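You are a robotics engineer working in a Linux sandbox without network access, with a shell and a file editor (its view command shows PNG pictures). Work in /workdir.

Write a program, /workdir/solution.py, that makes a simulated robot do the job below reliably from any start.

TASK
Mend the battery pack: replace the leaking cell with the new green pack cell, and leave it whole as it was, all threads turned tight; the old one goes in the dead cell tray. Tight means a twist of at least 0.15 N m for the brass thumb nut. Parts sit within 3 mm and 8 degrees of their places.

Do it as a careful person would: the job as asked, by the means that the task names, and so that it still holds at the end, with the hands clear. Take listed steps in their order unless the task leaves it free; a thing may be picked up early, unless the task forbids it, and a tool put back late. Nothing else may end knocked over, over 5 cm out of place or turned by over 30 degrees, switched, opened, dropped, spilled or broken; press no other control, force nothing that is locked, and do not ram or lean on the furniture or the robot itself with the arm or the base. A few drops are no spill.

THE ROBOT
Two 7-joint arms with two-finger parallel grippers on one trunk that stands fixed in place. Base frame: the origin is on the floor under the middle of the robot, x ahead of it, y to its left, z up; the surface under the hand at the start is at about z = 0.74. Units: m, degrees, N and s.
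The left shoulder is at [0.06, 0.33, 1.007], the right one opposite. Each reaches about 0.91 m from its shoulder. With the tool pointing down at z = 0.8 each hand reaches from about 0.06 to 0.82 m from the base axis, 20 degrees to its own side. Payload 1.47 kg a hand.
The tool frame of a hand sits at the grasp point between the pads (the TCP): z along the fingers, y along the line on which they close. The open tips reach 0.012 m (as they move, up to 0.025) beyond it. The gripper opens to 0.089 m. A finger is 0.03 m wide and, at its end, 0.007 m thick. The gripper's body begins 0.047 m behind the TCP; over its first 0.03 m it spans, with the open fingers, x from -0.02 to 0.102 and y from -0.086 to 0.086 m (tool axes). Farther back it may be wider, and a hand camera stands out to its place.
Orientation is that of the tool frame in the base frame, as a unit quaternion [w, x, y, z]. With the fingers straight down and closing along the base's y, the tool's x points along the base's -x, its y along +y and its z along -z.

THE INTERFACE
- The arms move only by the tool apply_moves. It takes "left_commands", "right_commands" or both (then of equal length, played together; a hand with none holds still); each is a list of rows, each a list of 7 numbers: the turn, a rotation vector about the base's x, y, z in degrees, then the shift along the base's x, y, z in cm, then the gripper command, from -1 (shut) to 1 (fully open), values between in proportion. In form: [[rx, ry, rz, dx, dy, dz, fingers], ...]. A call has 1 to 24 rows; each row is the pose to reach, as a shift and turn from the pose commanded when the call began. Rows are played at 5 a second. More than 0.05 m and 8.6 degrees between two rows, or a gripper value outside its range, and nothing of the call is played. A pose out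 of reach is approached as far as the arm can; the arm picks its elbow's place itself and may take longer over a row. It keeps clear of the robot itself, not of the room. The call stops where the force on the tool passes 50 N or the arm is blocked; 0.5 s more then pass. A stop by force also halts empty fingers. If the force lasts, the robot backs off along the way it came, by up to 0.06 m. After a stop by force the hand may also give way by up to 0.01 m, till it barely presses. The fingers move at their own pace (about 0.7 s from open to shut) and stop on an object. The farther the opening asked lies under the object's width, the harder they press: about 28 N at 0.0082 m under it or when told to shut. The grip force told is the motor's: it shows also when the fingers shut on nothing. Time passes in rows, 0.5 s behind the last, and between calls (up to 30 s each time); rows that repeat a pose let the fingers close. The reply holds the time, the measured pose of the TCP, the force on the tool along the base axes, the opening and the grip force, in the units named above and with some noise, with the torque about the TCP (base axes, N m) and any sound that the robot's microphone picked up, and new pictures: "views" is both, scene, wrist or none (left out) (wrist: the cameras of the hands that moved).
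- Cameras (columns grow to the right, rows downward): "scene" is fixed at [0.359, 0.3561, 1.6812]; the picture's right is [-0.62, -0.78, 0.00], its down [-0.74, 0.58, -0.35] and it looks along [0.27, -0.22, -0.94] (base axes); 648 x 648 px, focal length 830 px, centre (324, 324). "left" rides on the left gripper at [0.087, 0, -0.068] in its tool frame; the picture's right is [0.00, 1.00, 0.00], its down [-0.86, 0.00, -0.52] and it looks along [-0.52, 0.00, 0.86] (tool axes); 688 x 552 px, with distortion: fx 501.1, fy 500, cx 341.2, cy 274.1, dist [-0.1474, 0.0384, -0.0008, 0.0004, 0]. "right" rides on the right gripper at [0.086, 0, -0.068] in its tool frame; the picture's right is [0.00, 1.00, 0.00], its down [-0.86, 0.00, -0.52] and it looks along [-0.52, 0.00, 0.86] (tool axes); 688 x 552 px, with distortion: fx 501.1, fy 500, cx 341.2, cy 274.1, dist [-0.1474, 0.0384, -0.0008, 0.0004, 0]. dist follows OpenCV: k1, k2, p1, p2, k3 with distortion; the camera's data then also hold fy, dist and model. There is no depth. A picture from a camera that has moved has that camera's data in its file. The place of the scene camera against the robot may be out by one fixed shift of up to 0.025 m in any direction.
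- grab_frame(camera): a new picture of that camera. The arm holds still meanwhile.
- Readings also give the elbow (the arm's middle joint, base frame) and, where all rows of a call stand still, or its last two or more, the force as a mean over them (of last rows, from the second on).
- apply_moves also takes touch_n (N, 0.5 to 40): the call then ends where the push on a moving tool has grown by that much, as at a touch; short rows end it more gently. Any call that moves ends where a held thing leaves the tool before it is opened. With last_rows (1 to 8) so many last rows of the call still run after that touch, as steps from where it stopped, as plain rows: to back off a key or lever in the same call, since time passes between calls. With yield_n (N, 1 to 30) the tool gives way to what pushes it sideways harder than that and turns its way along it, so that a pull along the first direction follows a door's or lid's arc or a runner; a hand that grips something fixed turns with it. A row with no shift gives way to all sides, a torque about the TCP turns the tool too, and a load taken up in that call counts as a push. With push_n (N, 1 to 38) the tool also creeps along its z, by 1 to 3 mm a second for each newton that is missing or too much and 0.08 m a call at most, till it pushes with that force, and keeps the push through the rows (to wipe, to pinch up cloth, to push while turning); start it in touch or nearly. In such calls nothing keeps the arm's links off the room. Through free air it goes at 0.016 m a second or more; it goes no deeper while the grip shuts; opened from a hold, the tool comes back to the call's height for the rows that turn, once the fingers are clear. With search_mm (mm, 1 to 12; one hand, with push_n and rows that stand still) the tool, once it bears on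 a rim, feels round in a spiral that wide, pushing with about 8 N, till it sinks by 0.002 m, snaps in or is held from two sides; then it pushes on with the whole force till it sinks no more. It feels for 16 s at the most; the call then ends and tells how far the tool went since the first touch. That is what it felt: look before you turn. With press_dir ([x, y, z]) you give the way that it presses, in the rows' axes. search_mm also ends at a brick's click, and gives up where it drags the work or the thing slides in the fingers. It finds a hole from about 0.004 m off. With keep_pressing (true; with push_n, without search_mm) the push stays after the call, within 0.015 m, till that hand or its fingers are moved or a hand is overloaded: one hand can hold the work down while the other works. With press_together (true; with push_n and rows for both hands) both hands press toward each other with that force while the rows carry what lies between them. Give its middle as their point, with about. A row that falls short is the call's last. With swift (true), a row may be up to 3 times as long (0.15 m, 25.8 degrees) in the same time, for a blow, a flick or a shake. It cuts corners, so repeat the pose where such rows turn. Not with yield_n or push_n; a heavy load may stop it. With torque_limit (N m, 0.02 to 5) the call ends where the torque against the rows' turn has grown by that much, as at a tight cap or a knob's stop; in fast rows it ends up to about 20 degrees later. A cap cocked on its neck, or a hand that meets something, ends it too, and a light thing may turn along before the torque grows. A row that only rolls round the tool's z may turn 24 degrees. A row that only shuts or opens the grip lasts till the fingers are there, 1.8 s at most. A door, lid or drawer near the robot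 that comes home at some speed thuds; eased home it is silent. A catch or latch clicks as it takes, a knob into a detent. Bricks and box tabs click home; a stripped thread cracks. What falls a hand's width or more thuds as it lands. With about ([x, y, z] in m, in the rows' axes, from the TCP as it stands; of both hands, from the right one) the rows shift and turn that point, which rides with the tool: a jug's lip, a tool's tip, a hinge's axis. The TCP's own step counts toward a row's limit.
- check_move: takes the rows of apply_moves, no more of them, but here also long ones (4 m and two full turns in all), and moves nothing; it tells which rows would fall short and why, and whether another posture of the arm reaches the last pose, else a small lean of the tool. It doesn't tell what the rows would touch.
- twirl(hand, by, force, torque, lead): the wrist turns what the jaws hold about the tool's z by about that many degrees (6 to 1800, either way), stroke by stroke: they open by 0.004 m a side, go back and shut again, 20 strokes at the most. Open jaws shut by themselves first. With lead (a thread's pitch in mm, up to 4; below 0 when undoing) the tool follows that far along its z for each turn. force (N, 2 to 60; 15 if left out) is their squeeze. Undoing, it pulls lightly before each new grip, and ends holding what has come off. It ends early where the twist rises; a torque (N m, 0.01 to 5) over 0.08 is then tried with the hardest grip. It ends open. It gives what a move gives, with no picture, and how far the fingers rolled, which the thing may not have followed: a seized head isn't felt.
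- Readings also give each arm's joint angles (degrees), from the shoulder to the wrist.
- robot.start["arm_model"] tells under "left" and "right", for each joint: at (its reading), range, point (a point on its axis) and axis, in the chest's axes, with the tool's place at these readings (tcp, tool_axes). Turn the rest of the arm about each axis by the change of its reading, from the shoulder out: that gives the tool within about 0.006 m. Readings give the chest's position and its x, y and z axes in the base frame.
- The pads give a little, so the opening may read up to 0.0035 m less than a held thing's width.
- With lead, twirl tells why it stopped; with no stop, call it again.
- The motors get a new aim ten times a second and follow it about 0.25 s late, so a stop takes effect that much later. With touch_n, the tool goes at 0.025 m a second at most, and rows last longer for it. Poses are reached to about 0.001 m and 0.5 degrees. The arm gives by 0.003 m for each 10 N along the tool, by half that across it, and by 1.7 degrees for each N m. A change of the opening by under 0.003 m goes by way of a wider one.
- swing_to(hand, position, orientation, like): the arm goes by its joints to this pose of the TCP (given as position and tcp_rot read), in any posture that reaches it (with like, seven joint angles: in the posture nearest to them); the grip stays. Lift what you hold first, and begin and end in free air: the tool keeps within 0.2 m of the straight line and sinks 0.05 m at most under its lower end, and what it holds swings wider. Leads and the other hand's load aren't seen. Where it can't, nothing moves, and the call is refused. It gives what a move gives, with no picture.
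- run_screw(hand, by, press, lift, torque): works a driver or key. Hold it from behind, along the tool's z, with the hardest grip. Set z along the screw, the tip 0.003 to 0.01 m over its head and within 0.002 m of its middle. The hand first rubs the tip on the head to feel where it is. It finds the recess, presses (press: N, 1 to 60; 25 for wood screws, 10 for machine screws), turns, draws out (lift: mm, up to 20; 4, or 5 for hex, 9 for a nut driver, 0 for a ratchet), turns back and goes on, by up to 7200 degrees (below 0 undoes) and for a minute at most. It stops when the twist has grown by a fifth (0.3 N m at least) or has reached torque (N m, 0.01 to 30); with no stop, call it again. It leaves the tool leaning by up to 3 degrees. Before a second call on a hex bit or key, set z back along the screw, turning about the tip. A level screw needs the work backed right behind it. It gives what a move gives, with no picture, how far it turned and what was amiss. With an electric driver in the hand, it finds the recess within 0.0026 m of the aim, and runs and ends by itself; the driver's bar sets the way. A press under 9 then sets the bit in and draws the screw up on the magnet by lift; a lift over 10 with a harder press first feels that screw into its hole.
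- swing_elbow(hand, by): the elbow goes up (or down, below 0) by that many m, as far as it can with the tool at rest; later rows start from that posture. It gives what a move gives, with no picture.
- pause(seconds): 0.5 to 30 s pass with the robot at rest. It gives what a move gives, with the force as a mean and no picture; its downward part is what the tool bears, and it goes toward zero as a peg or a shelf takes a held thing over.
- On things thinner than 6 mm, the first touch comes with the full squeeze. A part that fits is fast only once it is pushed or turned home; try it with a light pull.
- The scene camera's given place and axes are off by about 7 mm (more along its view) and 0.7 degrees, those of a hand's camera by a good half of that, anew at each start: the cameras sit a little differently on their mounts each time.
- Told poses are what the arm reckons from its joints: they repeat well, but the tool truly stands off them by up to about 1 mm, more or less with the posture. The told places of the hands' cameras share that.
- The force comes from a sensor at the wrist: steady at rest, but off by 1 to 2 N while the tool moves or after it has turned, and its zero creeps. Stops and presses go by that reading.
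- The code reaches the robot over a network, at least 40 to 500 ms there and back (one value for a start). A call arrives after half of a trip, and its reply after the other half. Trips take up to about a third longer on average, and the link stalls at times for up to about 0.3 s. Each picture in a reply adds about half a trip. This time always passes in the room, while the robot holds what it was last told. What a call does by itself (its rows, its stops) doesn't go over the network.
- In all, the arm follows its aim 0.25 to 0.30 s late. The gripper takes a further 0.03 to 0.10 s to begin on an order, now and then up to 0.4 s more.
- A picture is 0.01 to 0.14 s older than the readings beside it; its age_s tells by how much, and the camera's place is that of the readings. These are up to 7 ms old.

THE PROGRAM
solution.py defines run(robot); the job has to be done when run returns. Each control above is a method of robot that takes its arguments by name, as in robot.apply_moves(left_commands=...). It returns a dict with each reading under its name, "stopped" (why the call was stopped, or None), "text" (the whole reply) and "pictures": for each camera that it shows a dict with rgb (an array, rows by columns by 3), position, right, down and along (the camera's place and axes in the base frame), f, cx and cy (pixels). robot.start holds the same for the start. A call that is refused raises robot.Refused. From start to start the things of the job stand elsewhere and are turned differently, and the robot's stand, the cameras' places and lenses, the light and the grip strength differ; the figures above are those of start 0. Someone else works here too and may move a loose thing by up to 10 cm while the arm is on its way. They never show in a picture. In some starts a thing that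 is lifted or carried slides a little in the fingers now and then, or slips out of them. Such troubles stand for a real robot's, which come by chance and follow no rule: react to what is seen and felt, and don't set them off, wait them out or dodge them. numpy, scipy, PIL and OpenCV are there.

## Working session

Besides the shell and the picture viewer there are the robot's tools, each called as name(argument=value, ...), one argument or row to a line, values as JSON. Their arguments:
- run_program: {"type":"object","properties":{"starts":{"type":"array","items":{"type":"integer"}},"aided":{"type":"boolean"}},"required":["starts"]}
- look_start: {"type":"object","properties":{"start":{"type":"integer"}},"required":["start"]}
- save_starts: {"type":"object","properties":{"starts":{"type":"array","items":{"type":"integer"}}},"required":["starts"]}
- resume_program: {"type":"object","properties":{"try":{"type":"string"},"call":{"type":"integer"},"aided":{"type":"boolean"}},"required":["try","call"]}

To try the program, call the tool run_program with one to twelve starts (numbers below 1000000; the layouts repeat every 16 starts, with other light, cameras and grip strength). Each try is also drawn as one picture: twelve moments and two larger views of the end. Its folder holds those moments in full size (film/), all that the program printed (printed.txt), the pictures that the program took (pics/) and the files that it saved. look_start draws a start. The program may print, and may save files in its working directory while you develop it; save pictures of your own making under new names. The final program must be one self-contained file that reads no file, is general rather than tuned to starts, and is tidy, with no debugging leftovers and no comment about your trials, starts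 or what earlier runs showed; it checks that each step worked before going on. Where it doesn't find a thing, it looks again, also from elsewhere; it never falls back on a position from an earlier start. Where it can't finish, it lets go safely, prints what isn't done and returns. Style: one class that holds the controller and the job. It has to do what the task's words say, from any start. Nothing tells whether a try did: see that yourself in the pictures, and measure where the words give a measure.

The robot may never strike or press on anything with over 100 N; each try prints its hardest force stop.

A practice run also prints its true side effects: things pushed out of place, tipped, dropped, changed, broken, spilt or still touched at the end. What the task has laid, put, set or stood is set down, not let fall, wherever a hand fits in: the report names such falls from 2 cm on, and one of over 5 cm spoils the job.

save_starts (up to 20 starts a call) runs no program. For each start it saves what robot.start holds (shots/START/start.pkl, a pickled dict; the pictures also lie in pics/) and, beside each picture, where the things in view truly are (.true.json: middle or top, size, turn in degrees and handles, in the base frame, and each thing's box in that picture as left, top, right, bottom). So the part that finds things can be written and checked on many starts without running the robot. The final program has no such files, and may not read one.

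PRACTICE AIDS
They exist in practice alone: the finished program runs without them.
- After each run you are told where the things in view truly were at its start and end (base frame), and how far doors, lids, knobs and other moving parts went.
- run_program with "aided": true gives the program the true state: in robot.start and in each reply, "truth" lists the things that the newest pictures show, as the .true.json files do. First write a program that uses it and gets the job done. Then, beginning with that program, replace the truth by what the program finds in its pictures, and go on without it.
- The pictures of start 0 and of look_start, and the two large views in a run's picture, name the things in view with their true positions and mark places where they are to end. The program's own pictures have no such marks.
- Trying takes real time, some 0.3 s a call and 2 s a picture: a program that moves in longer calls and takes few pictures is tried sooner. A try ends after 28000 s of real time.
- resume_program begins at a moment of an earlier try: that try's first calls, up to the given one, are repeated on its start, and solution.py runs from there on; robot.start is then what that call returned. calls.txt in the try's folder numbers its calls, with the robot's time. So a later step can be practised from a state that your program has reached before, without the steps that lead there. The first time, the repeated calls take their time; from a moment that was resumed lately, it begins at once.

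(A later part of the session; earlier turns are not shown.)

```bash
cd /workdir; cat src/c_see.py src/d_map.py
```

```text
    # Where things are

    def pose(self, thing):
        if thing.on == 'pack':
            return self.base.place @ thing.place
        return self.hand() @ thing.place if thing.on == 'hand' else thing.place

    def leave(self, thing, on):
        """Notes that a thing now rests, where it is, on the table, the pack or who knows what."""
        pose = self.pose(thing)
        thing.on, thing.place = on, inv(self.base.place) @ pose if on == 'pack' else pose
        if thing is self.held:
            self.held = None

    def note(self, thing, pose):
        """Notes that a loose thing was found in this pose, if there is one; tells whether there is."""
        if pose is not None:
            thing.on, thing.place, thing.lost = 'table', pose, False
        return pose is not None

    def lowest(self, thing, pose):
        """The height over the table of the thing's lowest point in that pose."""
        return min(placed(pose, solid)[:, 2].min() for solid, _ in thing.shape) - self.table

    def upright(self, part):
        """Whether a part stands flat on the table."""
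        return abs(placed(self.pose(part), part.body * (1, 1, 0))[:, 2] - self.table).max() < 0.003

    def group(self, thing):
        """The thing and all that moves with it."""
        return [thing] + [part for part in self.things if thing is self.base and part.on == 'pack']

    def solids(self, things):
        return [(placed(self.pose(thing), solid), colour)
                for thing in things if thing.on for solid, colour in thing.shape]

    def others(self, things):
        everything = self.things + [self.right_hand] * bool(self.right_hand)
        return [other for other in everything if not any(other is thing for thing in things)]

    # Seeing

    def snap(self):
        picture = self.call('grab_frame', camera='left')['pictures']['left']
        camera = frame(*picture['position'])
        axes = np.transpose([picture['right'], picture['down'], picture['along']])
        camera[:3, :3] = Rotation.from_matrix(axes).as_matrix()
        fingers = [placed(self.hand(), solid)
                   for solid in hand_solids(self.reading['left_grip_width'])[:8]]
        return SimpleNamespace(
            rgb=picture['rgb'].astype(np.float32), camera=camera, fingers=fingers, mixes={},
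            focus=np.array([picture['f'], picture.get('fy', picture['f'])]),
            centre=np.array([picture['cx'], picture['cy']]),
            dist=np.array(picture.get('dist', np.zeros(5))))

    def project(self, view, points, mount=None):
        camera = view.camera @ (self.mount if mount is None else mount)
        local = (points - camera[:3, 3]) @ camera[:3, :3]
        x, y = np.moveaxis(local[..., :2] / np.maximum(local[..., 2:], 0.005), -1, 0)
        square = np.minimum(x * x + y * y, 1.5)
        k1, k2, p1, p2, k3 = view.dist
        scale = 1 + square * (k1 + square * (k2 + square * k3))
        x_near, y_near = np.clip(x, -1.2, 1.2), np.clip(y, -1.2, 1.2)
        cross = 2 * x_near * y_near
        bent = [x * scale + p1 * cross + p2 * (square + 2 * x_near ** 2),
                y * scale + p2 * cross + p1 * (square + 2 * y_near ** 2)]
        return np.stack(bent, -1) * view.focus + view.centre

    def on_level(self, view, pixels, height):
        """The places at that height over the table which the pixels show."""
        camera = view.camera @ self.mount
        flat = (np.reshape(pixels, (-1, 1, 2)) - view.centre) / view.focus
        flat = cv2.undistortPoints(flat, np.eye(3), view.dist)[:, 0]
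        rays = np.c_[flat, np.ones(len(flat))] @ camera[:3, :3].T
        drop = self.table + height - camera[2, 3]
        return camera[:2, 3] + rays[:, :2] * drop / np.minimum(rays[:, 2:], -0.05)

    def outline(self, view, solid):
        """Points about four pixels apart on a solid's silhouette, and its direction there."""
        camera = view.camera @ self.mount
        local = (solid - camera[:3, 3]) @ camera[:3, :3]
        flat = local[:, :2] / np.maximum(local[:, 2:], 0.005) * view.focus
        hull = cv2.convexHull(flat.astype(np.float32), returnPoints=False).ravel()
        ahead = np.roll(hull, -1)
        counts = np.clip(norm(flat[ahead] - flat[hull], axis=1) // 4, 1, 60).astype(int)
        sides = np.repeat(solid[ahead] - solid[hull], counts, 0)
        shares = np.concatenate([(np.arange(count) + 0.5) / count for count in counts])
        return np.repeat(solid[hull], counts, 0) + sides * shares[:, None], sides

    def paint(self, mask, pixels, rim=0):
        polygon = [np.round(np.clip(pixels, -9999, 9999)).astype(np.int32)]
        cv2.fillPoly(mask, polygon, 1)
        if rim:
            cv2.polylines(mask, polygon, True, 1, 2 * rim)

    def covered(self, view, solids, rim=0):
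        """The mask of the pixels that the solids take up."""
        mask = np.zeros(view.rgb.shape[:2], np.uint8)
        for solid in solids:
            self.paint(mask, self.project(view, self.outline(view, solid)[0]), rim)
        return mask > 0

    def tinted(self, view, colour):
        """The mask of the pixels that have this colour."""
        if 'hsv' not in view.mixes:
            even = cv2.GaussianBlur(view.rgb * self.white.astype(np.float32), (0, 0), 1)
            view.mixes['hsv'] = cv2.split(cv2.cvtColor(even, cv2.COLOR_RGB2HSV))
        hue, saturation, value = view.mixes['hsv']
        if colour == 'dark':
            return value < 85
        _, (low, high), least = COLOURS[colour]
        return ((hue - low) % 360 < high - low) & (saturation > least) & (value > 25)

    def edges(self, view, pose, shape, front, reach):
        """Looks across the unhidden outline of a shape for the edges of its colours.

        Gives for each point of the outline: the point, the outward direction in the picture,
        the pixel of the edge, whether there is one and whether the point can be seen.
        """
        hidden = self.covered(view, view.fingers, 7).astype(np.uint8)
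        own, size = np.zeros_like(hidden), np.array(hidden.shape[::-1])
        middle = shape[0][0].mean(0)
        centre = placed(pose, middle)
        facing = np.sign(pose[:3, 2] @ (view.camera[:3, 3] - centre))
        eye = placed(inv(pose), view.camera[:3, 3])
        # Higher solids hide lower ones, and nearer ones those of the same height.
        layers = [(centre[2] + np.max(facing * (solid - middle)[:, 2]) - 1e-4 * norm(solid.mean(0) - eye),
                   placed(pose, solid), colour, own) for solid, colour in shape]
        layers += [(solid[:, 2].max(), solid, None, hidden) for solid in front]
        marks = []
        for _, solid, colour, mask in sorted(layers, key=lambda layer: -layer[0]):
            points, sides = self.outline(view, solid)
            pixels = self.project(view, points)
            if colour:
                along = self.project(view, points + 1e-3 * sides) - pixels
                out = along[:, ::-1] * (1, -1) / (norm(along, axis=1, keepdims=True) + 1e-12)
                column, row = np.clip(pixels, 0, size - 1).astype(int).T
                inside = np.all((pixels > 3) & (pixels < size - 4), 1)
                offset, found = self.steepest(view, colour, pixels, out, reach)
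                mark = (points, out, pixels + out * offset[:, None], found,
                        inside & (hidden[row, column] == 0))
                marks.append([entry[own[row, column] == 0] for entry in mark])
            self.paint(mask, pixels, 2)
        return [np.concatenate(column) for column in zip(*marks)]

    def steepest(self, view, colour, pixels, out, reach):
        """How far out from each pixel the colour falls off most, and whether it clearly does."""
        if colour not in view.mixes:
            mix = view.rgb @ (COLOURS[colour][0] * self.white).astype(np.float32)
            view.mixes[colour] = cv2.GaussianBlur(mix, (0, 0), 0.8)
        offsets = np.arange(-reach - 2, reach + 3)
        grid = (pixels[:, None] + out[:, None] * offsets[:, None]).astype(np.float32)
        line = cv2.remap(view.mixes[colour], grid, None, cv2.INTER_LINEAR,
                         borderMode=cv2.BORDER_REPLICATE)
        fall = (line[:, :-2] - line[:, 2:]) / 2
        best = np.argmax(fall[:, 1:-1], 1) + 1
        before, peak, after = (fall[np.arange(len(fall)), best + k] for k in (-1, 0, 1))
        fine = np.clip((before - after) / np.minimum(2 * (before - 2 * peak + after), -1e-6), -1, 1)
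        # Edges are fainter in the shade.
        light = cv2.remap(view.rgb, grid, None, cv2.INTER_NEAREST, borderMode=cv2.BORDER_REPLICATE)
        least = np.clip((light * self.white).mean((1, 2)) / 20, 1.6, 4)
        return best - 1 - reach + fine, (peak > least) & (peak >= before) & (peak >= after)

    def fit(self, things, views, slack, start=None, mount_slack=(0,) * 6, reaches=(16, 8, 4, 3)):
        """Shifts a rigid group of things until its outlines lie on the edges in the views.

        Gives the first thing's pose, the share of the visible outline that lies on an edge, the
        share of the outline that is visible and a score by which to compare fits. With
        mount_slack it also corrects the camera.
        """
        first = things[0]
        start = self.pose(first) if start is None else start
        shape = [(placed(np.eye(4) if thing is first else thing.place, solid), colour)
                 for thing in things for solid, colour in thing.shape]
        front = [solid for solid, _ in self.solids(self.others(things))]
        mount, scale = self.mount, np.r_[slack, mount_slack]
        state, nudges = np.zeros(12), 1e-3 * np.eye(12)[scale > 0]
        axes = frame(*placed(start, first.middle), np.degrees(np.arctan2(-start[0, 1], start[1, 1])))
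        rest = inv(axes) @ start

        def poses(state):
            return axes @ frame(*(state * scale)[:6]) @ rest, mount @ frame(*(state * scale)[6:])

        def misses(state):
            pose, camera = poses(state)
            return np.concatenate([
                ((self.project(view, placed(pose, points), camera) - edge) * out).sum(1)
                for view, (points, out, edge) in zip(views, marks)])

        for reach in reaches:
            pose, self.mount = poses(state)
            marks, visible = [], []
            for view in views:
                points, out, edge, found, seen = self.edges(view, pose, shape, front, reach)
                used = found & seen
                marks.append((placed(inv(pose), points[used]), out[used], edge[used]))
                visible += list(seen)
            for soft in (reach, reach / 3, max(reach / 8, 0.6)):
                miss = misses(state)
                slope = np.array([misses(state + nudge) - miss for nudge in nudges]) * 1e3
                weighted = slope / (1 + (miss / soft) ** 2)
                state[scale > 0] -= np.linalg.solve(weighted @ slope.T + 4 * np.eye(len(slope)),
                                                    weighted @ miss + 4 * state[scale > 0])
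        pose, self.mount = poses(state)
        hits = np.sum(abs(misses(state)) < 1.5)
        return SimpleNamespace(pose=pose, support=hits / max(np.sum(visible), 25),
                               seen=np.mean(visible), score=hits - 0.3 * np.sum(visible))

    def either_way(self, thing, views, slack, fits):
        """The best fits done again both ways round: only from the right spot does that show."""
        return [self.fit(self.group(thing), views, slack, fit.pose @ frame(yaw=turn))
                for fit in sorted(fits, key=lambda fit: -fit.score)[:2] for turn in (0, 180)]

    def patches(self, thing, view, colour):
        """The mask of the pixels in a colour that no other known thing accounts for."""
        same = [solid for solid, tint in self.solids(self.others(self.group(thing))) if tint == colour]
        return self.tinted(view, colour) & ~self.covered(view, same + view.fingers, 4)

    def guesses(self, thing, view):
        """Poses in which the thing could stand on the table, from patches of its colour and size."""
        shell = self.cover if thing is self.base and self.cover.on == 'pack' else thing
        mask = self.patches(thing, view, shell.colour).astype(np.uint8)
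        mask = cv2.morphologyEx(mask, cv2.MORPH_CLOSE, np.ones((5, 5)))
        body = shell.body if shell is thing else placed(shell.place, shell.body)
        size, middle = np.ptp(body, axis=0), (body.min(0) + body.max(0)) / 2
        wanted, inland = np.sort(size[:2]), self.distances(self.ground)
        for contour in cv2.findContours(mask, cv2.RETR_EXTERNAL, cv2.CHAIN_APPROX_NONE)[0]:
            places = self.on_level(view, contour, middle[2]).astype(np.float32)
            centre, sides, angle = cv2.minAreaRect(places)
            if (np.all((np.sort(sides) > 0.65 * wanted) & (np.sort(sides) < 1.3 * wanted + size[2]))
                    and inland[self.cell_of(np.array(centre))] < wanted[0] / 2 + 0.015):
                angle += 90 * (sides[0] < sides[1])
                for turn in (0, 180) if wanted[1] > 1.3 * wanted[0] else (0, 90, 180, 270):
                    yield frame(*centre, self.table, angle + turn) @ frame(-middle[0])

    def find(self, thing, views, least=0.55):
        """The pose of a thing that stands anywhere on the table in the views, or None."""
        fits = []
        for view in views:
            rough = [self.fit(self.group(thing), [view], thing.slack, guess)
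                     for guess in self.guesses(thing, view)]
            fits += self.either_way(thing, [view], thing.slack, rough)
        fits = [fit for fit in fits if fit.support > least and fit.seen > 0.5]
        if thing is self.base and self.origin is not None:
            fits = [fit for fit in fits if fit.pose[:2, 0] @ self.origin[:2, 0] > 0]
        return max(fits, key=lambda fit: fit.support * (1 + fit.seen)).pose if fits else None

    def likelihood(self, part, view):
        """For each pixel, how much it speaks for or against showing the part."""
        weights = np.select([self.covered(view, view.fingers, 4), self.tinted(view, part.colour)],
                            [0, 0.3], -1).astype(np.float32)
        mask = self.patches(part, view, part.colour).astype(np.uint8)
        largest = norm(np.ptp(part.body, axis=0)) * view.focus[0] / (view.camera[2, 3] - self.table - 0.1)
        for contour in cv2.findContours(mask, cv2.RETR_EXTERNAL, cv2.CHAIN_APPROX_NONE)[0]:
            if 5 < np.ptp(contour, axis=0).max() < largest:
                cv2.fillConvexPoly(weights, cv2.convexHull(contour), 1)
        return cv2.GaussianBlur(weights, (0, 0), 2)

    def tumbles(self, part, views):
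        """Poses at any height and tilt in which a part covers patches of its colour in all views."""
        random, body = np.random.default_rng(self.attempt), part.body - part.middle
        ends, radius = body[random.integers(len(body), size=(2, 80))], norm(body, axis=1).max()
        points = ends[0] + (ends[1] - ends[0]) * random.random((80, 1)) ** 3
        tops = np.maximum(self.relief(self.others([part])), np.minimum(self.room, 0.03))
        tops = cv2.dilate(tops, np.ones((int(2 * radius / MAP_CELL),) * 2)) + 0.008
        offshore = self.distances(self.ground) > 0.03
        weights, seeds = [self.likelihood(part, view) for view in views], []
        for view, weight in zip(views, weights):
            pixels = np.argwhere(weight > 0.5)[:, ::-1]
            if len(pixels):
                heights = part.middle[2] + np.maximum(random.uniform(-0.04, 0.08, (1500, 1)), 0)
                places = self.on_level(view, random.choice(pixels, 1500), heights)
                seeds += list(np.c_[places, self.table + heights, random.uniform(0, 360, 1500)])

        def rate(rows):
            turns = Rotation.from_euler('ZYX', rows[:, 3:], degrees=True).as_matrix()
            low = rows[:, 2] + (turns[:, 2] @ body.T).min(1) - self.table
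            rows[:, 2] += np.clip(low, 0, tops[self.cell_of(rows)]) - low
            world = rows[:, None, :3] + points @ turns.transpose(0, 2, 1)
            return -1e3 * offshore[self.cell_of(rows)] + sum(
                cv2.remap(weight, np.float32(self.project(view, world)), None, cv2.INTER_NEAREST).mean(1)
                / norm(rows[:, :3] - view.camera[:3, 3], axis=1) for view, weight in zip(views, weights))

        strides = np.array([*[0.25 * radius] * 3, 15, *[120 * radius] * 2])
        for pitch in part.rests if seeds else ():
            rows = np.c_[seeds, np.tile((pitch, 0), (len(seeds), 1))]
            rows = rows[np.argsort(-rate(rows))[:100:5]]
            for spread in 0.75 ** np.arange(12):
                steps = random.normal(size=(len(rows), 60, 6)) * random.integers(2, size=(len(rows), 60, 6))
                steps[:, 0] = 0
                brood = rows[:, None] + steps * spread * strides
                rows = brood[range(len(rows)), rate(brood.reshape(-1, 6)).reshape(-1, 60).argmax(1)]
            rows = rows[np.argsort(-rate(rows))[:10:2]]
            for row, turn in product(rows[rate(rows) > 0], (0, 180)):
                yield frame(*row) @ frame(yaw=turn) @ frame(*-part.middle)

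    def locate(self, part, views):
        """The pose of a part that lies anyhow in the views, or None."""
        fits = [self.fit([part], views, FALLEN, start, reaches=(24, 16, 8, 4, 3))
                for start in (*self.tumbles(part, views), *self.guesses(part, views[0]))]
        fits = [fit for fit in fits + self.either_way(part, views, FALLEN, fits)
                if fit.support > 0.45 and fit.seen > 0.3 and self.lowest(part, fit.pose) > -0.0025]
        if not fits:
            return None
        pose = max(fits, key=lambda fit: fit.score).pose
        if part.slender:
            pose = frame(*placed(pose, part.middle), *figures(pose)[3:5]) @ frame(*-part.middle)
        return pose
    # The map

    def cell_of(self, points):
        index = np.floor((points[..., :2] - MAP_CORNER) / MAP_CELL).astype(int)
        return tuple(np.moveaxis(np.clip(index, 0, np.array(MAP_SHAPE) - 1), -1, 0))

    def distances(self, mask):
        """How far each cell of the map is from the mask."""
        return cv2.distanceTransform((~mask).astype(np.uint8), cv2.DIST_L2, 3) * MAP_CELL

    def balance(self, views):
        """Sets the gains that make the table a medium grey."""
        pixels = np.vstack([cv2.blur(view.rgb, (7, 7))[::7, ::7].reshape(-1, 3) for view in views])
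        pixels = pixels[(pixels.min(1) > 0.7 * pixels.max(1)) & (pixels.mean(1) > 60)]
        tint = np.median(pixels / pixels[:, 1:2], 0)
        self.white = 150 / np.median(pixels[:, 1]) / tint

    def bare(self, view):
        """The mask of the pixels that show the bare table."""
        even = view.rgb * self.white.astype(np.float32)
        red, green, blue = cv2.split(np.log(cv2.GaussianBlur(even, (0, 0), 2.5) + 6))
        sharp = cv2.GaussianBlur(even[..., 1], (0, 0), 1.2)
        rough = cv2.morphologyEx(sharp, cv2.MORPH_GRADIENT, np.ones((3, 3))) > 0.14 * sharp
        grey = (abs(red - blue) < 0.04) & (abs(red + blue - 2 * green) < 0.06)
        mask = (grey & (sharp > 70) & (sharp < 240) & ~rough).astype(np.uint8)
        mask = cv2.morphologyEx(mask, cv2.MORPH_OPEN, np.ones((9, 9)))
        _, labels, stats, _ = cv2.connectedComponentsWithStats(mask)
        large = (stats[:, cv2.CC_STAT_AREA] > 12000)[labels] & (mask > 0)
        return cv2.erode(large.astype(np.uint8), np.ones((5, 5))) > 0

    def carve(self, views):
        """Maps the bare table, and how high all else can be, from the sight lines to the table."""
        rows, columns = np.mgrid[1:MAP_SHAPE[0]:3, 1:MAP_SHAPE[1]:3]
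        places = MAP_CORNER + (np.dstack([rows, columns]) + 0.5) * MAP_CELL
        room = np.ones(rows.shape, np.float32)
        for view in views:
            bare = self.bare(view).astype(np.uint8)
            for height in np.arange(0, min(0.25, view.camera[2, 3] - self.table - 0.05), 0.01):
                points = np.dstack([places, np.full(rows.shape, self.table + height)])
                pixels = self.project(view, points).astype(np.float32)
                free = cv2.remap(bare, pixels, None, cv2.INTER_NEAREST) > 0
                room[free] = np.minimum(room[free], height)
        ground = cv2.morphologyEx((room == 0).astype(np.uint8), cv2.MORPH_OPEN, np.ones((2, 2)))
        labels = cv2.connectedComponents(ground)[1]
        ground = (ground > 0) & (labels == np.argmax(np.bincount(labels.ravel(), ground.ravel())))
        columns = np.flatnonzero(ground.sum(0) > 5)
        if not len(columns):
            raise RuntimeError('the table is not to be seen')
        self.wall = MAP_CORNER[1] + 3 * MAP_CELL * (columns[-1] + 1)
        for column in columns:
            room[:np.argmax(ground[:, column]), column] = 0
        # Left of the table is a wall. Elsewhere only the leaflet, which leans back, is taller
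        # than the instruments.
        room[:, :columns[0]] = INSTRUMENT_HEIGHT
        slope = room.copy()
        for row in range(1, len(room)):
            slope[row] = np.minimum(slope[row], slope[row - 1] + 3 * MAP_CELL * LEAFLET_SLOPE)
        limit = np.clip(slope, INSTRUMENT_HEIGHT, LEAFLET_HEIGHT)
        room[:, :columns[-1] + 1] = np.minimum(room, limit)[:, :columns[-1] + 1]
        self.ground, self.room = (np.kron(coarse, np.ones((3, 3), coarse.dtype))
                                  for coarse in (ground, room))
        taken = self.distances(self.relief(self.things) > 0)
        self.ground |= taken == 0
        self.room[taken < 0.012] = 0

    def relief(self, things):
        """The heights of the things' tops, as a map."""
        heights = np.zeros(MAP_SHAPE, np.float32)
        for thing in things:
            layer = np.zeros(MAP_SHAPE, np.float32)
            for solid, _ in self.solids([thing]):
                hull = cv2.convexHull(np.transpose(self.cell_of(solid)[::-1]).astype(np.int32))
                cv2.fillConvexPoly(layer, hull, float(solid[:, 2].max() - self.table))
            heights = np.maximum(heights, layer)
        return heights
```

```bash
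cd /workdir; cat src/e_plan.py
```

```text
    # Planning

    def field(self, things):
        """For each level over the map, how far it is to the things or to anything else there."""
        heights = np.maximum(self.room, self.relief(things))
        levels = [self.distances(heights > 0)]
        for level in range(1, LEVELS):
            levels.append(np.minimum(self.distances(heights > level * LEVEL_STEP),
                                     levels[-1] + 0.8 * LEVEL_STEP))
        return np.array(levels)

    def clearance(self, field, poses, points):
        """How far the points stay clear at each pose; below zero the more of them run in."""
        results = [np.zeros(0)]
        for chunk in np.array_split(np.reshape(poses, (-1, 4, 4)), len(poses) // 400 + 1):
            world = chunk[:, None, :3, 3] + points @ chunk[:, :3, :3].transpose(0, 2, 1)
            level = np.clip((world[..., 2] - self.table) // LEVEL_STEP, 0, len(field) - 1)
            gaps = field[(level.astype(int), *self.cell_of(world))]
            results.append(gaps.min(1) - 0.2 * (gaps == 0).mean(1))
        return np.concatenate(results)

    def reach(self, poses, side='left'):
        """How much farther the arm could stretch at each pose."""
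        axis = poses[:, :3, 2]
        gap = SHOULDERS[side] - poses[:, :3, 3] - WRIST_HEIGHT * axis
        across = norm(np.cross(gap, axis), axis=1) - WRIST_OFFSET
        return ARM_LENGTH - np.hypot(across, (gap * axis).sum(1))

    def merit(self, field, poses, points, enough=0.015):
        """Rates poses of the left hand by their clearance, reach, lean and the wrist's ease."""
        poses = np.array(poses)
        yaw = np.degrees(np.arctan2(poses[:, 1, 0], poses[:, 0, 0]))
        yaw = (yaw - LEAST_YAW['left']) % 360 + LEAST_YAW['left']
        strain = abs(yaw - np.clip(yaw, WORKING_YAWS[0], WORKING_YAWS[-1]))
        wrist = self.wall - 0.095 - poses[:, 1, 3] - WRIST_HEIGHT * poses[:, 1, 2]
        spare = np.min([self.clearance(field, poses, points), self.reach(poses), wrist], 0)
        # The wrist copes best with a steep lean when it lies to the right of the fingers.
        lean = norm(poses[:, :2, 2], axis=1)
        awkward = np.maximum(lean - 0.45, 0) * (lean + poses[:, 1, 2])
        return np.minimum(spare, enough) - 4e-4 * strain - 0.01 * lean - 0.1 * awkward

    def body(self, opening, load=None):
        """Points of the hand, and of a thing with the given pose in it."""
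        points = [lattice(hand_solids(opening))]
        if load:
            thing, place = load
            points.append(placed(place, lattice([solid for solid, _ in thing.shape])))
        return np.vstack(points)

    def choose(self, poses, merits):
        """The best pose that the left hand can get to, passing over those of earlier attempts."""
        order = np.argsort(-merits)[:12]
        good = np.sum(merits[order] >= min(merits.max() - 0.004, 0.004))
        for index in np.roll(order, -(self.attempt // 2 % good)):
            if self.can_reach(left=poses[index]):
                return poses[index]
        return poses[order[0]]

    def travel(self, goal):
        """Takes the left hand up, over and down to goal by a short way that is clear."""
        if alike(self.hand(), frame(*goal[:2, 3], self.hand()[2, 3], *figures(goal)[3:]), 0.006, 4):
            self.move(goal)
            return
        if self.elbows([self.hand()])[0, 0] < 1:
            self.unfold()
        field = self.field(self.others([self.held]))
        points = self.body(self.reading['left_grip_width'], self.held and (self.held, self.held.place))
        if placed(goal, points)[:, 1].max() > self.wall + 0.015:
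            raise RuntimeError('the wall leaves the hand no room')
        # Lower down, the hand could meet a thing that has been moved since it was seen.
        safe = goal[2, 3] - placed(goal, points)[:, 2].min() + PACK_TOP + 0.008
        routes = []
        for height in (0.07, 0.1, 0.13, 0.16, 0.2, 0.26, 0.33):
            first, last = (raised(pose, max(self.table + height - pose[2, 3], 0))
                           for pose in (self.hand(), goal))
            middle = (first + last)[:3, 3] / 2
            for spot in (None, first[:3, 3], last[:3, 3], middle, (*OPEN_SPACE, middle[2])):
                turning = [] if spot is None else [frame(*spot, *figures(pose)[3:])
                                                   for pose in (first, last)]
                stops = [first, *turning, last]
                path = np.array([pose for leg in zip(stops, stops[1:])
                                 for pose in self.between(*leg, step=0.02)])
                spare = min(self.clearance(field, path, points).min(), self.reach(path).min() + 0.01)
                cost = 2e-5 * len(path) + 0.003 * height + 0.002 * (height < safe)
                routes.append((min(spare, 0.02) - cost, stops))
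        stops = max(routes, key=lambda route: route[0])[1]
        low = np.clip(self.table + safe - goal[2, 3], 0, (stops[-1] - goal)[2, 3])
        for stop in (*stops, raised(goal, low)):
            if not alike(stop, self.hand(), 0.012, 1):
                self.move(stop, step=0.014 if self.held else 0.03)
        if low and self.move(goal, step=0.005, touch_n=8):
            self.base.lost = True
            self.ground &= self.relief([self.held] if self.held else []) == 0
            raise RuntimeError('something is in the way of the hand')

    def viewpoint(self, place, height, yaws=WORKING_YAWS):
        """A clear pose of the left hand, that high over the table, with the place in view."""
        field = self.field(self.others([self.held]))
        for spot in np.linspace(place[:2, 3], (place[:2, 3] + OPEN_SPACE) / 2, 4):
            poses = [frame(*spot, self.table + height, yaw, lean) @ frame(0.05 - 0.35 * height)
                     for yaw in yaws for lean in (0, 20)]
            merits = self.merit(field, poses, self.body(0.04), 0.03)
            if merits.max() > -0.001:
                break
        turns = np.array([abs(self.yaw(pose) - self.yaw(self.hand())) for pose in poses])
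        return poses[np.argmax(merits - 1e-5 * turns)]

    def span(self, thing):
        """How wide the fingers open to take a thing; on the table there is more room."""
        return thing.opening + 0.004 * (self.lowest(thing, self.pose(thing)) < 0.003)

    def grasps(self, thing, fitting):
        """The poses in which the hand can take a thing, and a price for each."""
        pose = self.pose(thing)
        if thing.colour == 'brass' and pose[2, 2] < 0.95:
            return self.tipping_grasps(thing)
        yaws = range(0, 360, 30) if thing.colour == 'brass' else (0, 180)
        free = thing.on == 'table' and thing.slender
        leans = (0, -10, 10, -20, 20) if free else (0,)
        shares = np.linspace(-0.45, 0.45, 7) if free and not fitting else (0,)
        shifts = np.ptp(thing.body[:, 0]) * np.array(shares)
        ways = np.array(list(product(shifts, yaws, leans)))
        return pose @ np.array([frame(shift, 0, thing.grip - FINGERTIP, yaw, lean) @ frame(z=FINGERTIP)
                                for shift, yaw, lean in ways]), 0.05 * abs(ways[:, 0])

    def tipping_grasps(self, nut):
        """Leaning grasps on a toppled nut, priced by the tilt that is left when it is set down."""
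        pose = self.pose(nut)
        centre, low = placed(pose, nut.middle), self.table + self.lowest(nut, pose)
        heading = np.degrees(np.arctan2(pose[1, 2], pose[0, 2]))
        poses = []
        for turn, lean in product(range(0, 360, 30 if pose[2, 2] < -0.95 else 180), (-20, 0, 50)):
            tip = frame(*centre, heading + turn, lean) @ frame(-0.003 - 1e-4 * lean)
            height = max(low + 0.0015 + 0.015 * abs(tip[2, 0]), centre[2] - 0.004)
            poses.append(tip @ frame(z=FINGERTIP + (height - tip[2, 3]) / tip[2, 2]))
        pitches = np.array([pitch_of(inv(hand) @ pose) for hand in poses])
        return np.array(poses), 4e-4 * abs(pitches + np.clip(-pitches, *LEAN_RANGE))

    def grasp(self, thing, fitting=False):
        """The hand's pose on a thing, in the thing's axes; with fitting, good for its place too."""
        (poses, prices), points = self.grasps(thing, fitting), self.body(self.span(thing))
        ignored = self.group(self.base if thing.on == 'pack' else thing)
        merits = self.merit(self.field(self.others(ignored) + thing.snags), poses, points) - prices
        if fitting:
            around = self.field(self.others([thing, *self.group(self.base)]))
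            at_home = self.base.place @ thing.home @ inv(self.pose(thing)) @ poses
            merits += self.merit(around, at_home, points)
        turns = np.array([abs(self.yaw(pose) - self.yaw(self.hand())) for pose in poses])
        return inv(self.pose(thing)) @ self.choose(poses, merits - 2e-6 * turns)

    def stances(self):
        """Poses of the right hand with its fingertips in a corner of the open pack, best first."""
        corners = [(x * sign_x, y * sign_y, PACK_FLOOR) for x, y, sign_x, sign_y
                   in product((0.05, 0.056), (0.031, 0.038), (-1, 1), (-1, 1))]
        poses = np.array([
            frame(*tip, azimuth + 180 - 90 * side, 0, lean * side) @ frame(z=FINGERTIP)
            for tip, azimuth, lean, side in product(
                placed(self.base.place, np.array(corners)), range(-180, -74, 15), (35, 42, 50), (1, -1))])
        lids = [thing for thing in (self.cover, *self.nuts) if thing.on == 'pack']
        field, points = self.field(self.others(lids)), self.body(0)
        high = points[points[:, 2] > 0.02]
        tips = self.clearance(field, poses, points)
        rest = np.minimum(*(self.clearance(field, poses @ frame(z=back), high) for back in (0, 0.07)))
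        left = cKDTree(np.vstack([
            placed(raised(self.base.place @ part.home, part.grip), lattice(hand_solids(part.opening)[:-1]))
            for part in (self.board, *self.bars)]))
        merits = (2 * np.minimum(tips, 0.004) + np.minimum(rest, 0.012)
                  + np.minimum(self.reach(poses, 'right'), 0.02) - 0.006 * poses[:, 1, 2])
        best = np.argsort(-merits)[:200]
        gaps = np.array([left.query(placed(poses[index], high[::3]))[0].min() for index in best])
        return poses[best[np.argsort(-merits[best] - 0.3 * np.minimum(gaps, 0.04))]]

    def parking(self, thing):
        """Poses of the hand that set the thing down on free table, and their merits."""
        things = self.others([thing]) + [obstacle([box(0.055, 0.04, 0, 0.04)], self.pose(self.new_cell))]
        if self.old_cell.on in (None, 'pack'):
            things.append(obstacle(hand_solids(0), self.stances()[0]))
        if self.cover.on == 'pack' and thing is not self.cover and self.new_cell.on != 'pack':
            poses, merits = self.parking(self.cover)
            things.append(obstacle([box(0.085, 0.072, 0, 0.07)], poses[np.argmax(merits)]))
        in_hand = thing.place if thing is self.held else frame(z=-thing.grip)
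        lean = frame(pitch=np.clip(-pitch_of(in_hand), *LEAN_RANGE))
        low = self.table + self.lowest(thing, lean @ in_hand)
        hand = frame(*-placed(lean @ in_hand, thing.middle)[:2], -low) @ lean
        footprint = lattice([thing.body * (1, 1, 0)])
        free = self.distances(~self.ground | (self.relief(things) > 0))
        places = MAP_CORNER + MAP_CELL * (5 * np.argwhere(free[::5, ::5] > footprint[:, 1].max()) + 0.5)
        places = places[(places[:, 0] > 0.3) & (places[:, 1] > self.base.place[1, 3] - 0.2)]
        spots = np.repeat([frame(z=self.table, yaw=yaw) for yaw in range(0, 360, 15)], len(places), 0)
        spots[:, :2, 3] = np.tile(places, (24, 1))
        offset = spots[:, :2, 3] - self.base.place[:2, 3]
        bother = 0.03 * norm(offset, axis=1) + 0.03 * np.maximum(-offset[:, 1], 0)
        if len(thing.rests) > 1:
            # What can roll is kept away from the table's edge.
            edge = MAP_CORNER[0] + MAP_CELL * np.argmax(self.ground.sum(1) > 20)
            bother += 0.1 * np.maximum(edge + 0.15 - spots[:, 0, 3], 0)
        margins = np.minimum(self.clearance(free[None], spots, footprint), 0.02) - bother
        best = np.argsort(-margins)[:1500]
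        poses = spots[best] @ hand
        merits = self.merit(self.field(things), poses, self.body(thing.opening + 0.01), 0.02)
        turns = abs(np.array([self.yaw(pose) for pose in poses]) - self.yaw(self.hand()))
        return poses, merits + margins[best] - 5e-6 * turns

    def sweep(self, nut):
        """The widest range of yaws through which the hand can turn on a nut."""
        centre = (self.base.place @ nut.home @ frame(z=nut.grip))[:3, 3]
        merits = self.merit(self.field(self.others([nut, *self.group(self.base)])),
                            [frame(*centre, yaw) for yaw in WORKING_YAWS], self.body(nut.opening))
        clear = merits >= min(0.008, np.median(merits))
        runs = np.split(WORKING_YAWS[clear], np.flatnonzero(np.diff(np.flatnonzero(clear)) > 1) + 1)
        widest = max(runs, key=len)
        if len(widest) < 4:
            raise RuntimeError('there is no room to turn the thumb nut')
        return float(widest[0]), float(widest[-1])
```

```bash
cd /workdir; sed -n 1,290p src/f_job.py
```

```text
    # Keeping track

    def look(self, thing, view=None):
        """Measures a loose thing anew; tells how far from its last place it now is."""
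        before, view = thing.place, view or self.snap()
        fit = self.fit(self.group(thing), [view], thing.slack)
        if fit.support > 0.3:
            thing.place = fit.pose
        elif thing.rests or not self.note(thing, self.find(thing, [view])):
            thing.lost = True
            raise RuntimeError(f'the {thing.name} is not where it was')
        return apart(before, thing.place)

    def examine(self, thing, place):
        """Looks for a thing about a place from up to three sides; tells whether it is there."""
        sides, views = np.array_split(WORKING_YAWS, 3), []
        for yaws in sorted(sides, key=lambda yaws: abs(yaws.mean() - self.yaw(self.hand()))):
            self.travel(self.viewpoint(place, 0.2, yaws[2:5]))
            views.append(self.snap())
            if not thing.rests and self.note(thing, self.find(thing, views[-1:])):
                return True
        return bool(thing.rests) and self.note(thing, self.locate(thing, views))

    def search(self, thing):
        """Looks for a thing about its last place, then from all the lookouts."""
        if not self.held:
            self.fingers(0.06)
        if thing.rests:
            self.leave(thing, None)
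        thing.lost = True
        if thing.place is not None and self.examine(thing, thing.place):
            return
        for lookout in LOOKOUTS:
            self.travel(lookout)
            place = (self.locate if thing.rests else self.find)(thing, [self.snap()])
            if place is not None and self.examine(thing, place):
                return
        raise RuntimeError(f'the {thing.name} is nowhere to be seen')

    def retrace(self, part):
        """Finds a lost part and tells apart whether it stands on the table or sits in its place."""
        self.search(part)
        x, y, z = (inv(self.base.place @ part.home) @ part.place)[:3, 3]
        if self.upright(part):
            part.place = frame(*part.place[:2, 3], self.table, self.yaw(part.place))
        elif np.hypot(x, y) < 0.003 and z < part.entry - 0.004 and part.place[2, 2] > 0.99:
            part.on, part.place = 'pack', raised(part.home, max(z, 0))

    def gauge(self, view):
        """Measures how the held thing sits in the fingers, in which it may have slid."""
        slides = [(0, 0), *product((0, -0.006, 0.006), (-0.004, -0.009, -0.014))]
        starts = [self.hand() @ frame(x, 0, z) @ self.held.place for x, z in slides]
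        still, *slid = [self.fit([self.held], [view], IN_HAND, start) for start in starts]
        best = max(slid, key=lambda fit: fit.score)
        fit = best if best.score > still.score + 0.15 * abs(still.score) + 6 else still
        if fit.support > 0.3:
            self.held.place = inv(self.hand()) @ fit.pose

    def gap(self, part):
        """How far a part is above its place in the pack."""
        return (inv(self.base.place @ part.home) @ self.pose(part))[2, 3]

    def share(self, view, solid, mask):
        """How much of a solid's picture lies in the mask."""
        inside = self.covered(view, [solid]) & ~self.covered(view, view.fingers, 7)
        return (inside & mask).sum() / max(inside.sum(), 1)

    # Handling

    def reach_for(self, thing, fitting=False):
        """Brings the open fingers round a thing, following it if it has moved."""
        loose = self.base if thing.on == 'pack' else thing
        self.fingers(self.span(thing))
        grasp = self.grasp(thing, fitting)
        for _ in range(5):
            self.travel(raised(self.pose(thing) @ grasp, 0.065))
            moved = self.look(loose)
            if moved < 0.015:
                self.settle(raised(self.pose(thing) @ grasp, 0.065))
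                touched = self.creep(self.pose(thing) @ grasp)
                moved = self.look(loose)
                if moved < 0.003:
                    if not touched:
                        self.settle(self.pose(thing) @ grasp)
                    elif apart(self.hand(), self.pose(thing) @ grasp) > 0.003:
                        if loose is thing:
                            thing.lost = True
                            thing.snags.append(obstacle(hand_solids(self.span(thing))[:2], self.hand()))
                        raise RuntimeError(f'something is in the way of the {thing.name}')
                    return
                self.move(raised(self.hand(), 0.065))
            if moved > 0.015:
                grasp = self.grasp(thing, fitting)
        raise RuntimeError(f'the {thing.name} keeps moving')

    def grip(self, thing):
        """Shuts the fingers on a thing; gives the load that the empty hand bore."""
        load = self.load()
        self.fingers(0)
        if abs(self.reading['left_grip_width'] - thing.width) > 0.004:
            self.fingers(thing.opening)
            thing.lost = True
            raise RuntimeError(f'the fingers missed the {thing.name}')
        return load

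    def take(self, thing):
        """Notes that the gripped thing now goes with the hand, square between the fingers."""
        place = inv(self.hand()) @ self.pose(thing)
        flip = frame(yaw=180 * (place[1, 1] < 0))
        thing.place = frame(place[0, 3], 0, place[2, 3], 0, pitch_of(place)) @ flip
        thing.on, thing.snags, self.held = 'hand', [], thing

    def release(self, on):
        thing = self.held
        self.leave(thing, on)
        self.fingers(thing.opening)

    def pick_up(self, part, fitting=False):
        """Takes a part from the table or out of the pack and lifts it clear."""
        source = part.on
        if source == 'pack' and part.clipped:
            self.hold_down(part)
        if source == 'pack' and part.colour == 'brass':
            load = self.unscrew(part)
        else:
            self.reach_for(part, fitting)
            load = self.grip(part)
        start = self.hand()
        height = 0.03 if self.lowest(part, self.pose(part)) < 0.003 else PACK_TOP + 0.012
        self.take(part)
        if self.feel(0.02, 20) or self.load() - load > 3:
            self.creep(start)
            self.release(source)
            raise RuntimeError(f'the {part.name} does not come off')
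        self.move(raised(self.hand(), max(height - self.lowest(part, self.pose(part)), 0)), step=0.012)
        self.let_up()

    def set_down(self, goal):
        """Lowers the held thing until it rests, with the hand near goal, and lets go."""
        thing = self.held
        spot = goal @ thing.place
        self.travel(raised(goal, 0.035))
        self.gauge(self.snap())
        goal = spot @ inv(thing.place)
        self.settle(raised(goal, 0.035))
        if self.creep(raised(goal, 0.014)):
            self.ground &= self.relief([thing]) == 0
            raise RuntimeError(f'there is no room to set the {thing.name} down')
        if not self.feel(-0.026, 2.5):
            raise RuntimeError(f'the {thing.name} found nothing to rest on')
        self.release('table')
        thing.place = spot
        self.move(raised(self.hand(), 0.04), step=0.015)

    def park(self):
        """Sets the held part down on free table, as nearly upright as the hand can lean."""
        part = self.held
        self.gauge(self.snap())
        self.set_down(self.choose(*self.parking(part)))
        part.lost = part.place[2, 2] < 0.999
        part.place = frame(*part.place[:2, 3], self.table, self.yaw(part.place))

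    def make_room(self, part):
        """Moves the pack or another part away if it leaves the fingers no room round this one."""
        def room(other):
            return self.merit(self.field(self.others([part, *self.group(other)])), poses, points).max()

        if part.on != 'table' or self.lowest(part, part.place) > 0.003:
            return
        poses, points = self.grasps(part, self.upright(part))[0], self.body(self.span(part))
        if room(part) > 0.002:
            return
        other = max([self.base, *(other for other in self.layers if other.on == 'table')], key=room)
        if room(other) > room(part) + 0.003:
            if other is self.base:
                self.shift_pack(part)
            else:
                self.pick_up(other)
                self.park()
            part.snags = []
            self.retrace(part)

    def hold_down(self, part):
        """Has the right hand press on the pack's floor, out of the way of the part's grasp."""
        self.travel(self.viewpoint(self.base.place, 0.2))
        self.look(self.base)
        for stance in self.stances()[self.attempt::4][:15]:
            self.right_hand = obstacle(hand_solids(0), stance)
            grasp, self.right_hand = self.pose(part) @ self.grasp(part), None
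            ready, entry = raised(grasp, 0.12), raised(stance @ frame(z=0.13), 0.05)
            if self.can_reach(left=grasp, right=stance) and self.can_reach(left=ready, right=entry):
                break
        else:
            raise RuntimeError('the right hand cannot get at the pack')
        self.fingers(part.opening)
        self.travel(ready)
        self.tuck([raised(grasp, 0.06), grasp])
        self.right_hand, self.opening['right'] = obstacle(hand_solids(0), stance), 0
        self.move(entry, 'right', leeway=5)
        self.move(raised(stance @ frame(z=0.02), 0.03), 'right')
        if self.creep(raised(stance, 0.012), 'right') or not self.feel(-0.018, 3, 'right'):
            raise RuntimeError("the right hand missed the pack's floor")
        self.play([((0, 0, 0), (0, 0, 0))] * 6, 'right',
                  push_n=30, press_dir=[0, 0, -1], keep_pressing=True)

    def let_up(self):
        """Takes the right hand out of the pack and back to its rest."""
        if self.right_hand:
            stance = self.right_hand.place
            if apart(self.hand('right'), stance) < 0.025:
                self.play([((0, 0, 0), (0, 0, rise)) for rise in np.arange(1, 10) * 0.005], 'right')
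            if apart(self.hand('right'), stance) < 0.12:
                self.move(raised(stance @ frame(z=0.13), 0.05), 'right', leeway=5)
            self.move(RIGHT_REST, 'right')
            self.right_hand = None

    def seat(self, part):
        """Brings the held part down on its place in the pack and pushes it home."""
        slack = THREAD_LENGTH + 0.0014 if part.colour == 'brass' else 0.003
        for nudge in ((0, 0), (0, 0), (0.0015, 0), (-0.0015, 0), (0, 0.0015), (0, -0.0015)):
            home = frame(*nudge) @ part.home

            def goal(rise):
                return raised(self.base.place @ home @ inv(part.place), rise)

            high, low = PACK_TOP + 0.012 - home[2, 3], part.entry + 0.003
            self.travel(goal(high))
            self.aim(part)
            self.settle(goal(high))
            if not self.creep(goal(low)):
                self.aim(part)
                self.settle(goal(low))
                self.feel(-low - 0.003 - part.force / 1500, part.force)
                if self.gap(part) < slack:
                    return
            self.move(raised(self.hand(), high - self.gap(part)), step=0.008)
        raise RuntimeError(f'the {part.name} does not go into its place')

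    def aim(self, part):
        """Measures the held part and, unless that hides it, the pack."""
        view = self.snap()
        self.gauge(view)
        if part is not self.cover:
            self.look(self.base, view)
        if part.colour == 'brass':
            # The cover has play, so it doesn't tell exactly where the studs are.
            cover = self.pose(self.cover)
            fit = self.fit([self.studs], [view], self.studs.slack, reaches=(8, 4, 3))
            if fit.support > 0.4:
                self.base.place, self.cover.place = fit.pose, inv(fit.pose) @ cover

    def touch_top(self, part, force):
        """Presses on a part with the shut fingertips; gives the height of its top over the due one."""
        top = part.home @ frame(z=max(solid[:, 2].max() for solid, _ in part.shape) + FINGERTIP)
        goal = frame(*(self.base.place @ top)[:3, 3], self.yaw(self.hand()))
        self.move(raised(goal, 0.012))
        self.fingers(0)
        if not self.feel(-0.02 - force / 1500, force):
            raise RuntimeError(f'the {part.name} is not to be felt')
        height = (self.hand() - goal)[2, 3]
        self.move(raised(goal, 0.02), step=0.01)
        return height

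    def confirm(self, part):
        """Feels whether a part is all the way down in its place."""
        height = self.touch_top(part, part.force)
        part.seated = -0.003 < height < 0.0012
        part.place = part.home if part.seated else raised(part.home, max(height, 0))
        if not part.seated:
            raise RuntimeError(f'the {part.name} does not sit in its place')

    def comes_off(self, nut, load):
        """Pulls lightly on a gripped nut that is at the end of its thread; tells whether it follows."""
        if self.gap(nut) < THREAD_LENGTH - 1e-4:
            return False
        start = self.hand()
        if self.feel(0.004, 3.5 + max(load - self.load(), 0)) or self.load() - load > 1.8:
            self.settle(start)
            return False
        nut.place = raised(nut.place, 0.004)
        return True

    def unscrew(self, nut):
        """Turns a nut off its stud and ends holding it; gives the load that the empty hand bore."""
        low, high = self.sweep(nut)
        lead = (high - low) / 360 * THREAD_PITCH
        self.reach_for(nut)
        for stroke in range(int(2 * THREAD_LENGTH / lead)):
            self.rewind(low, high)
            load = self.grip(nut)
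```

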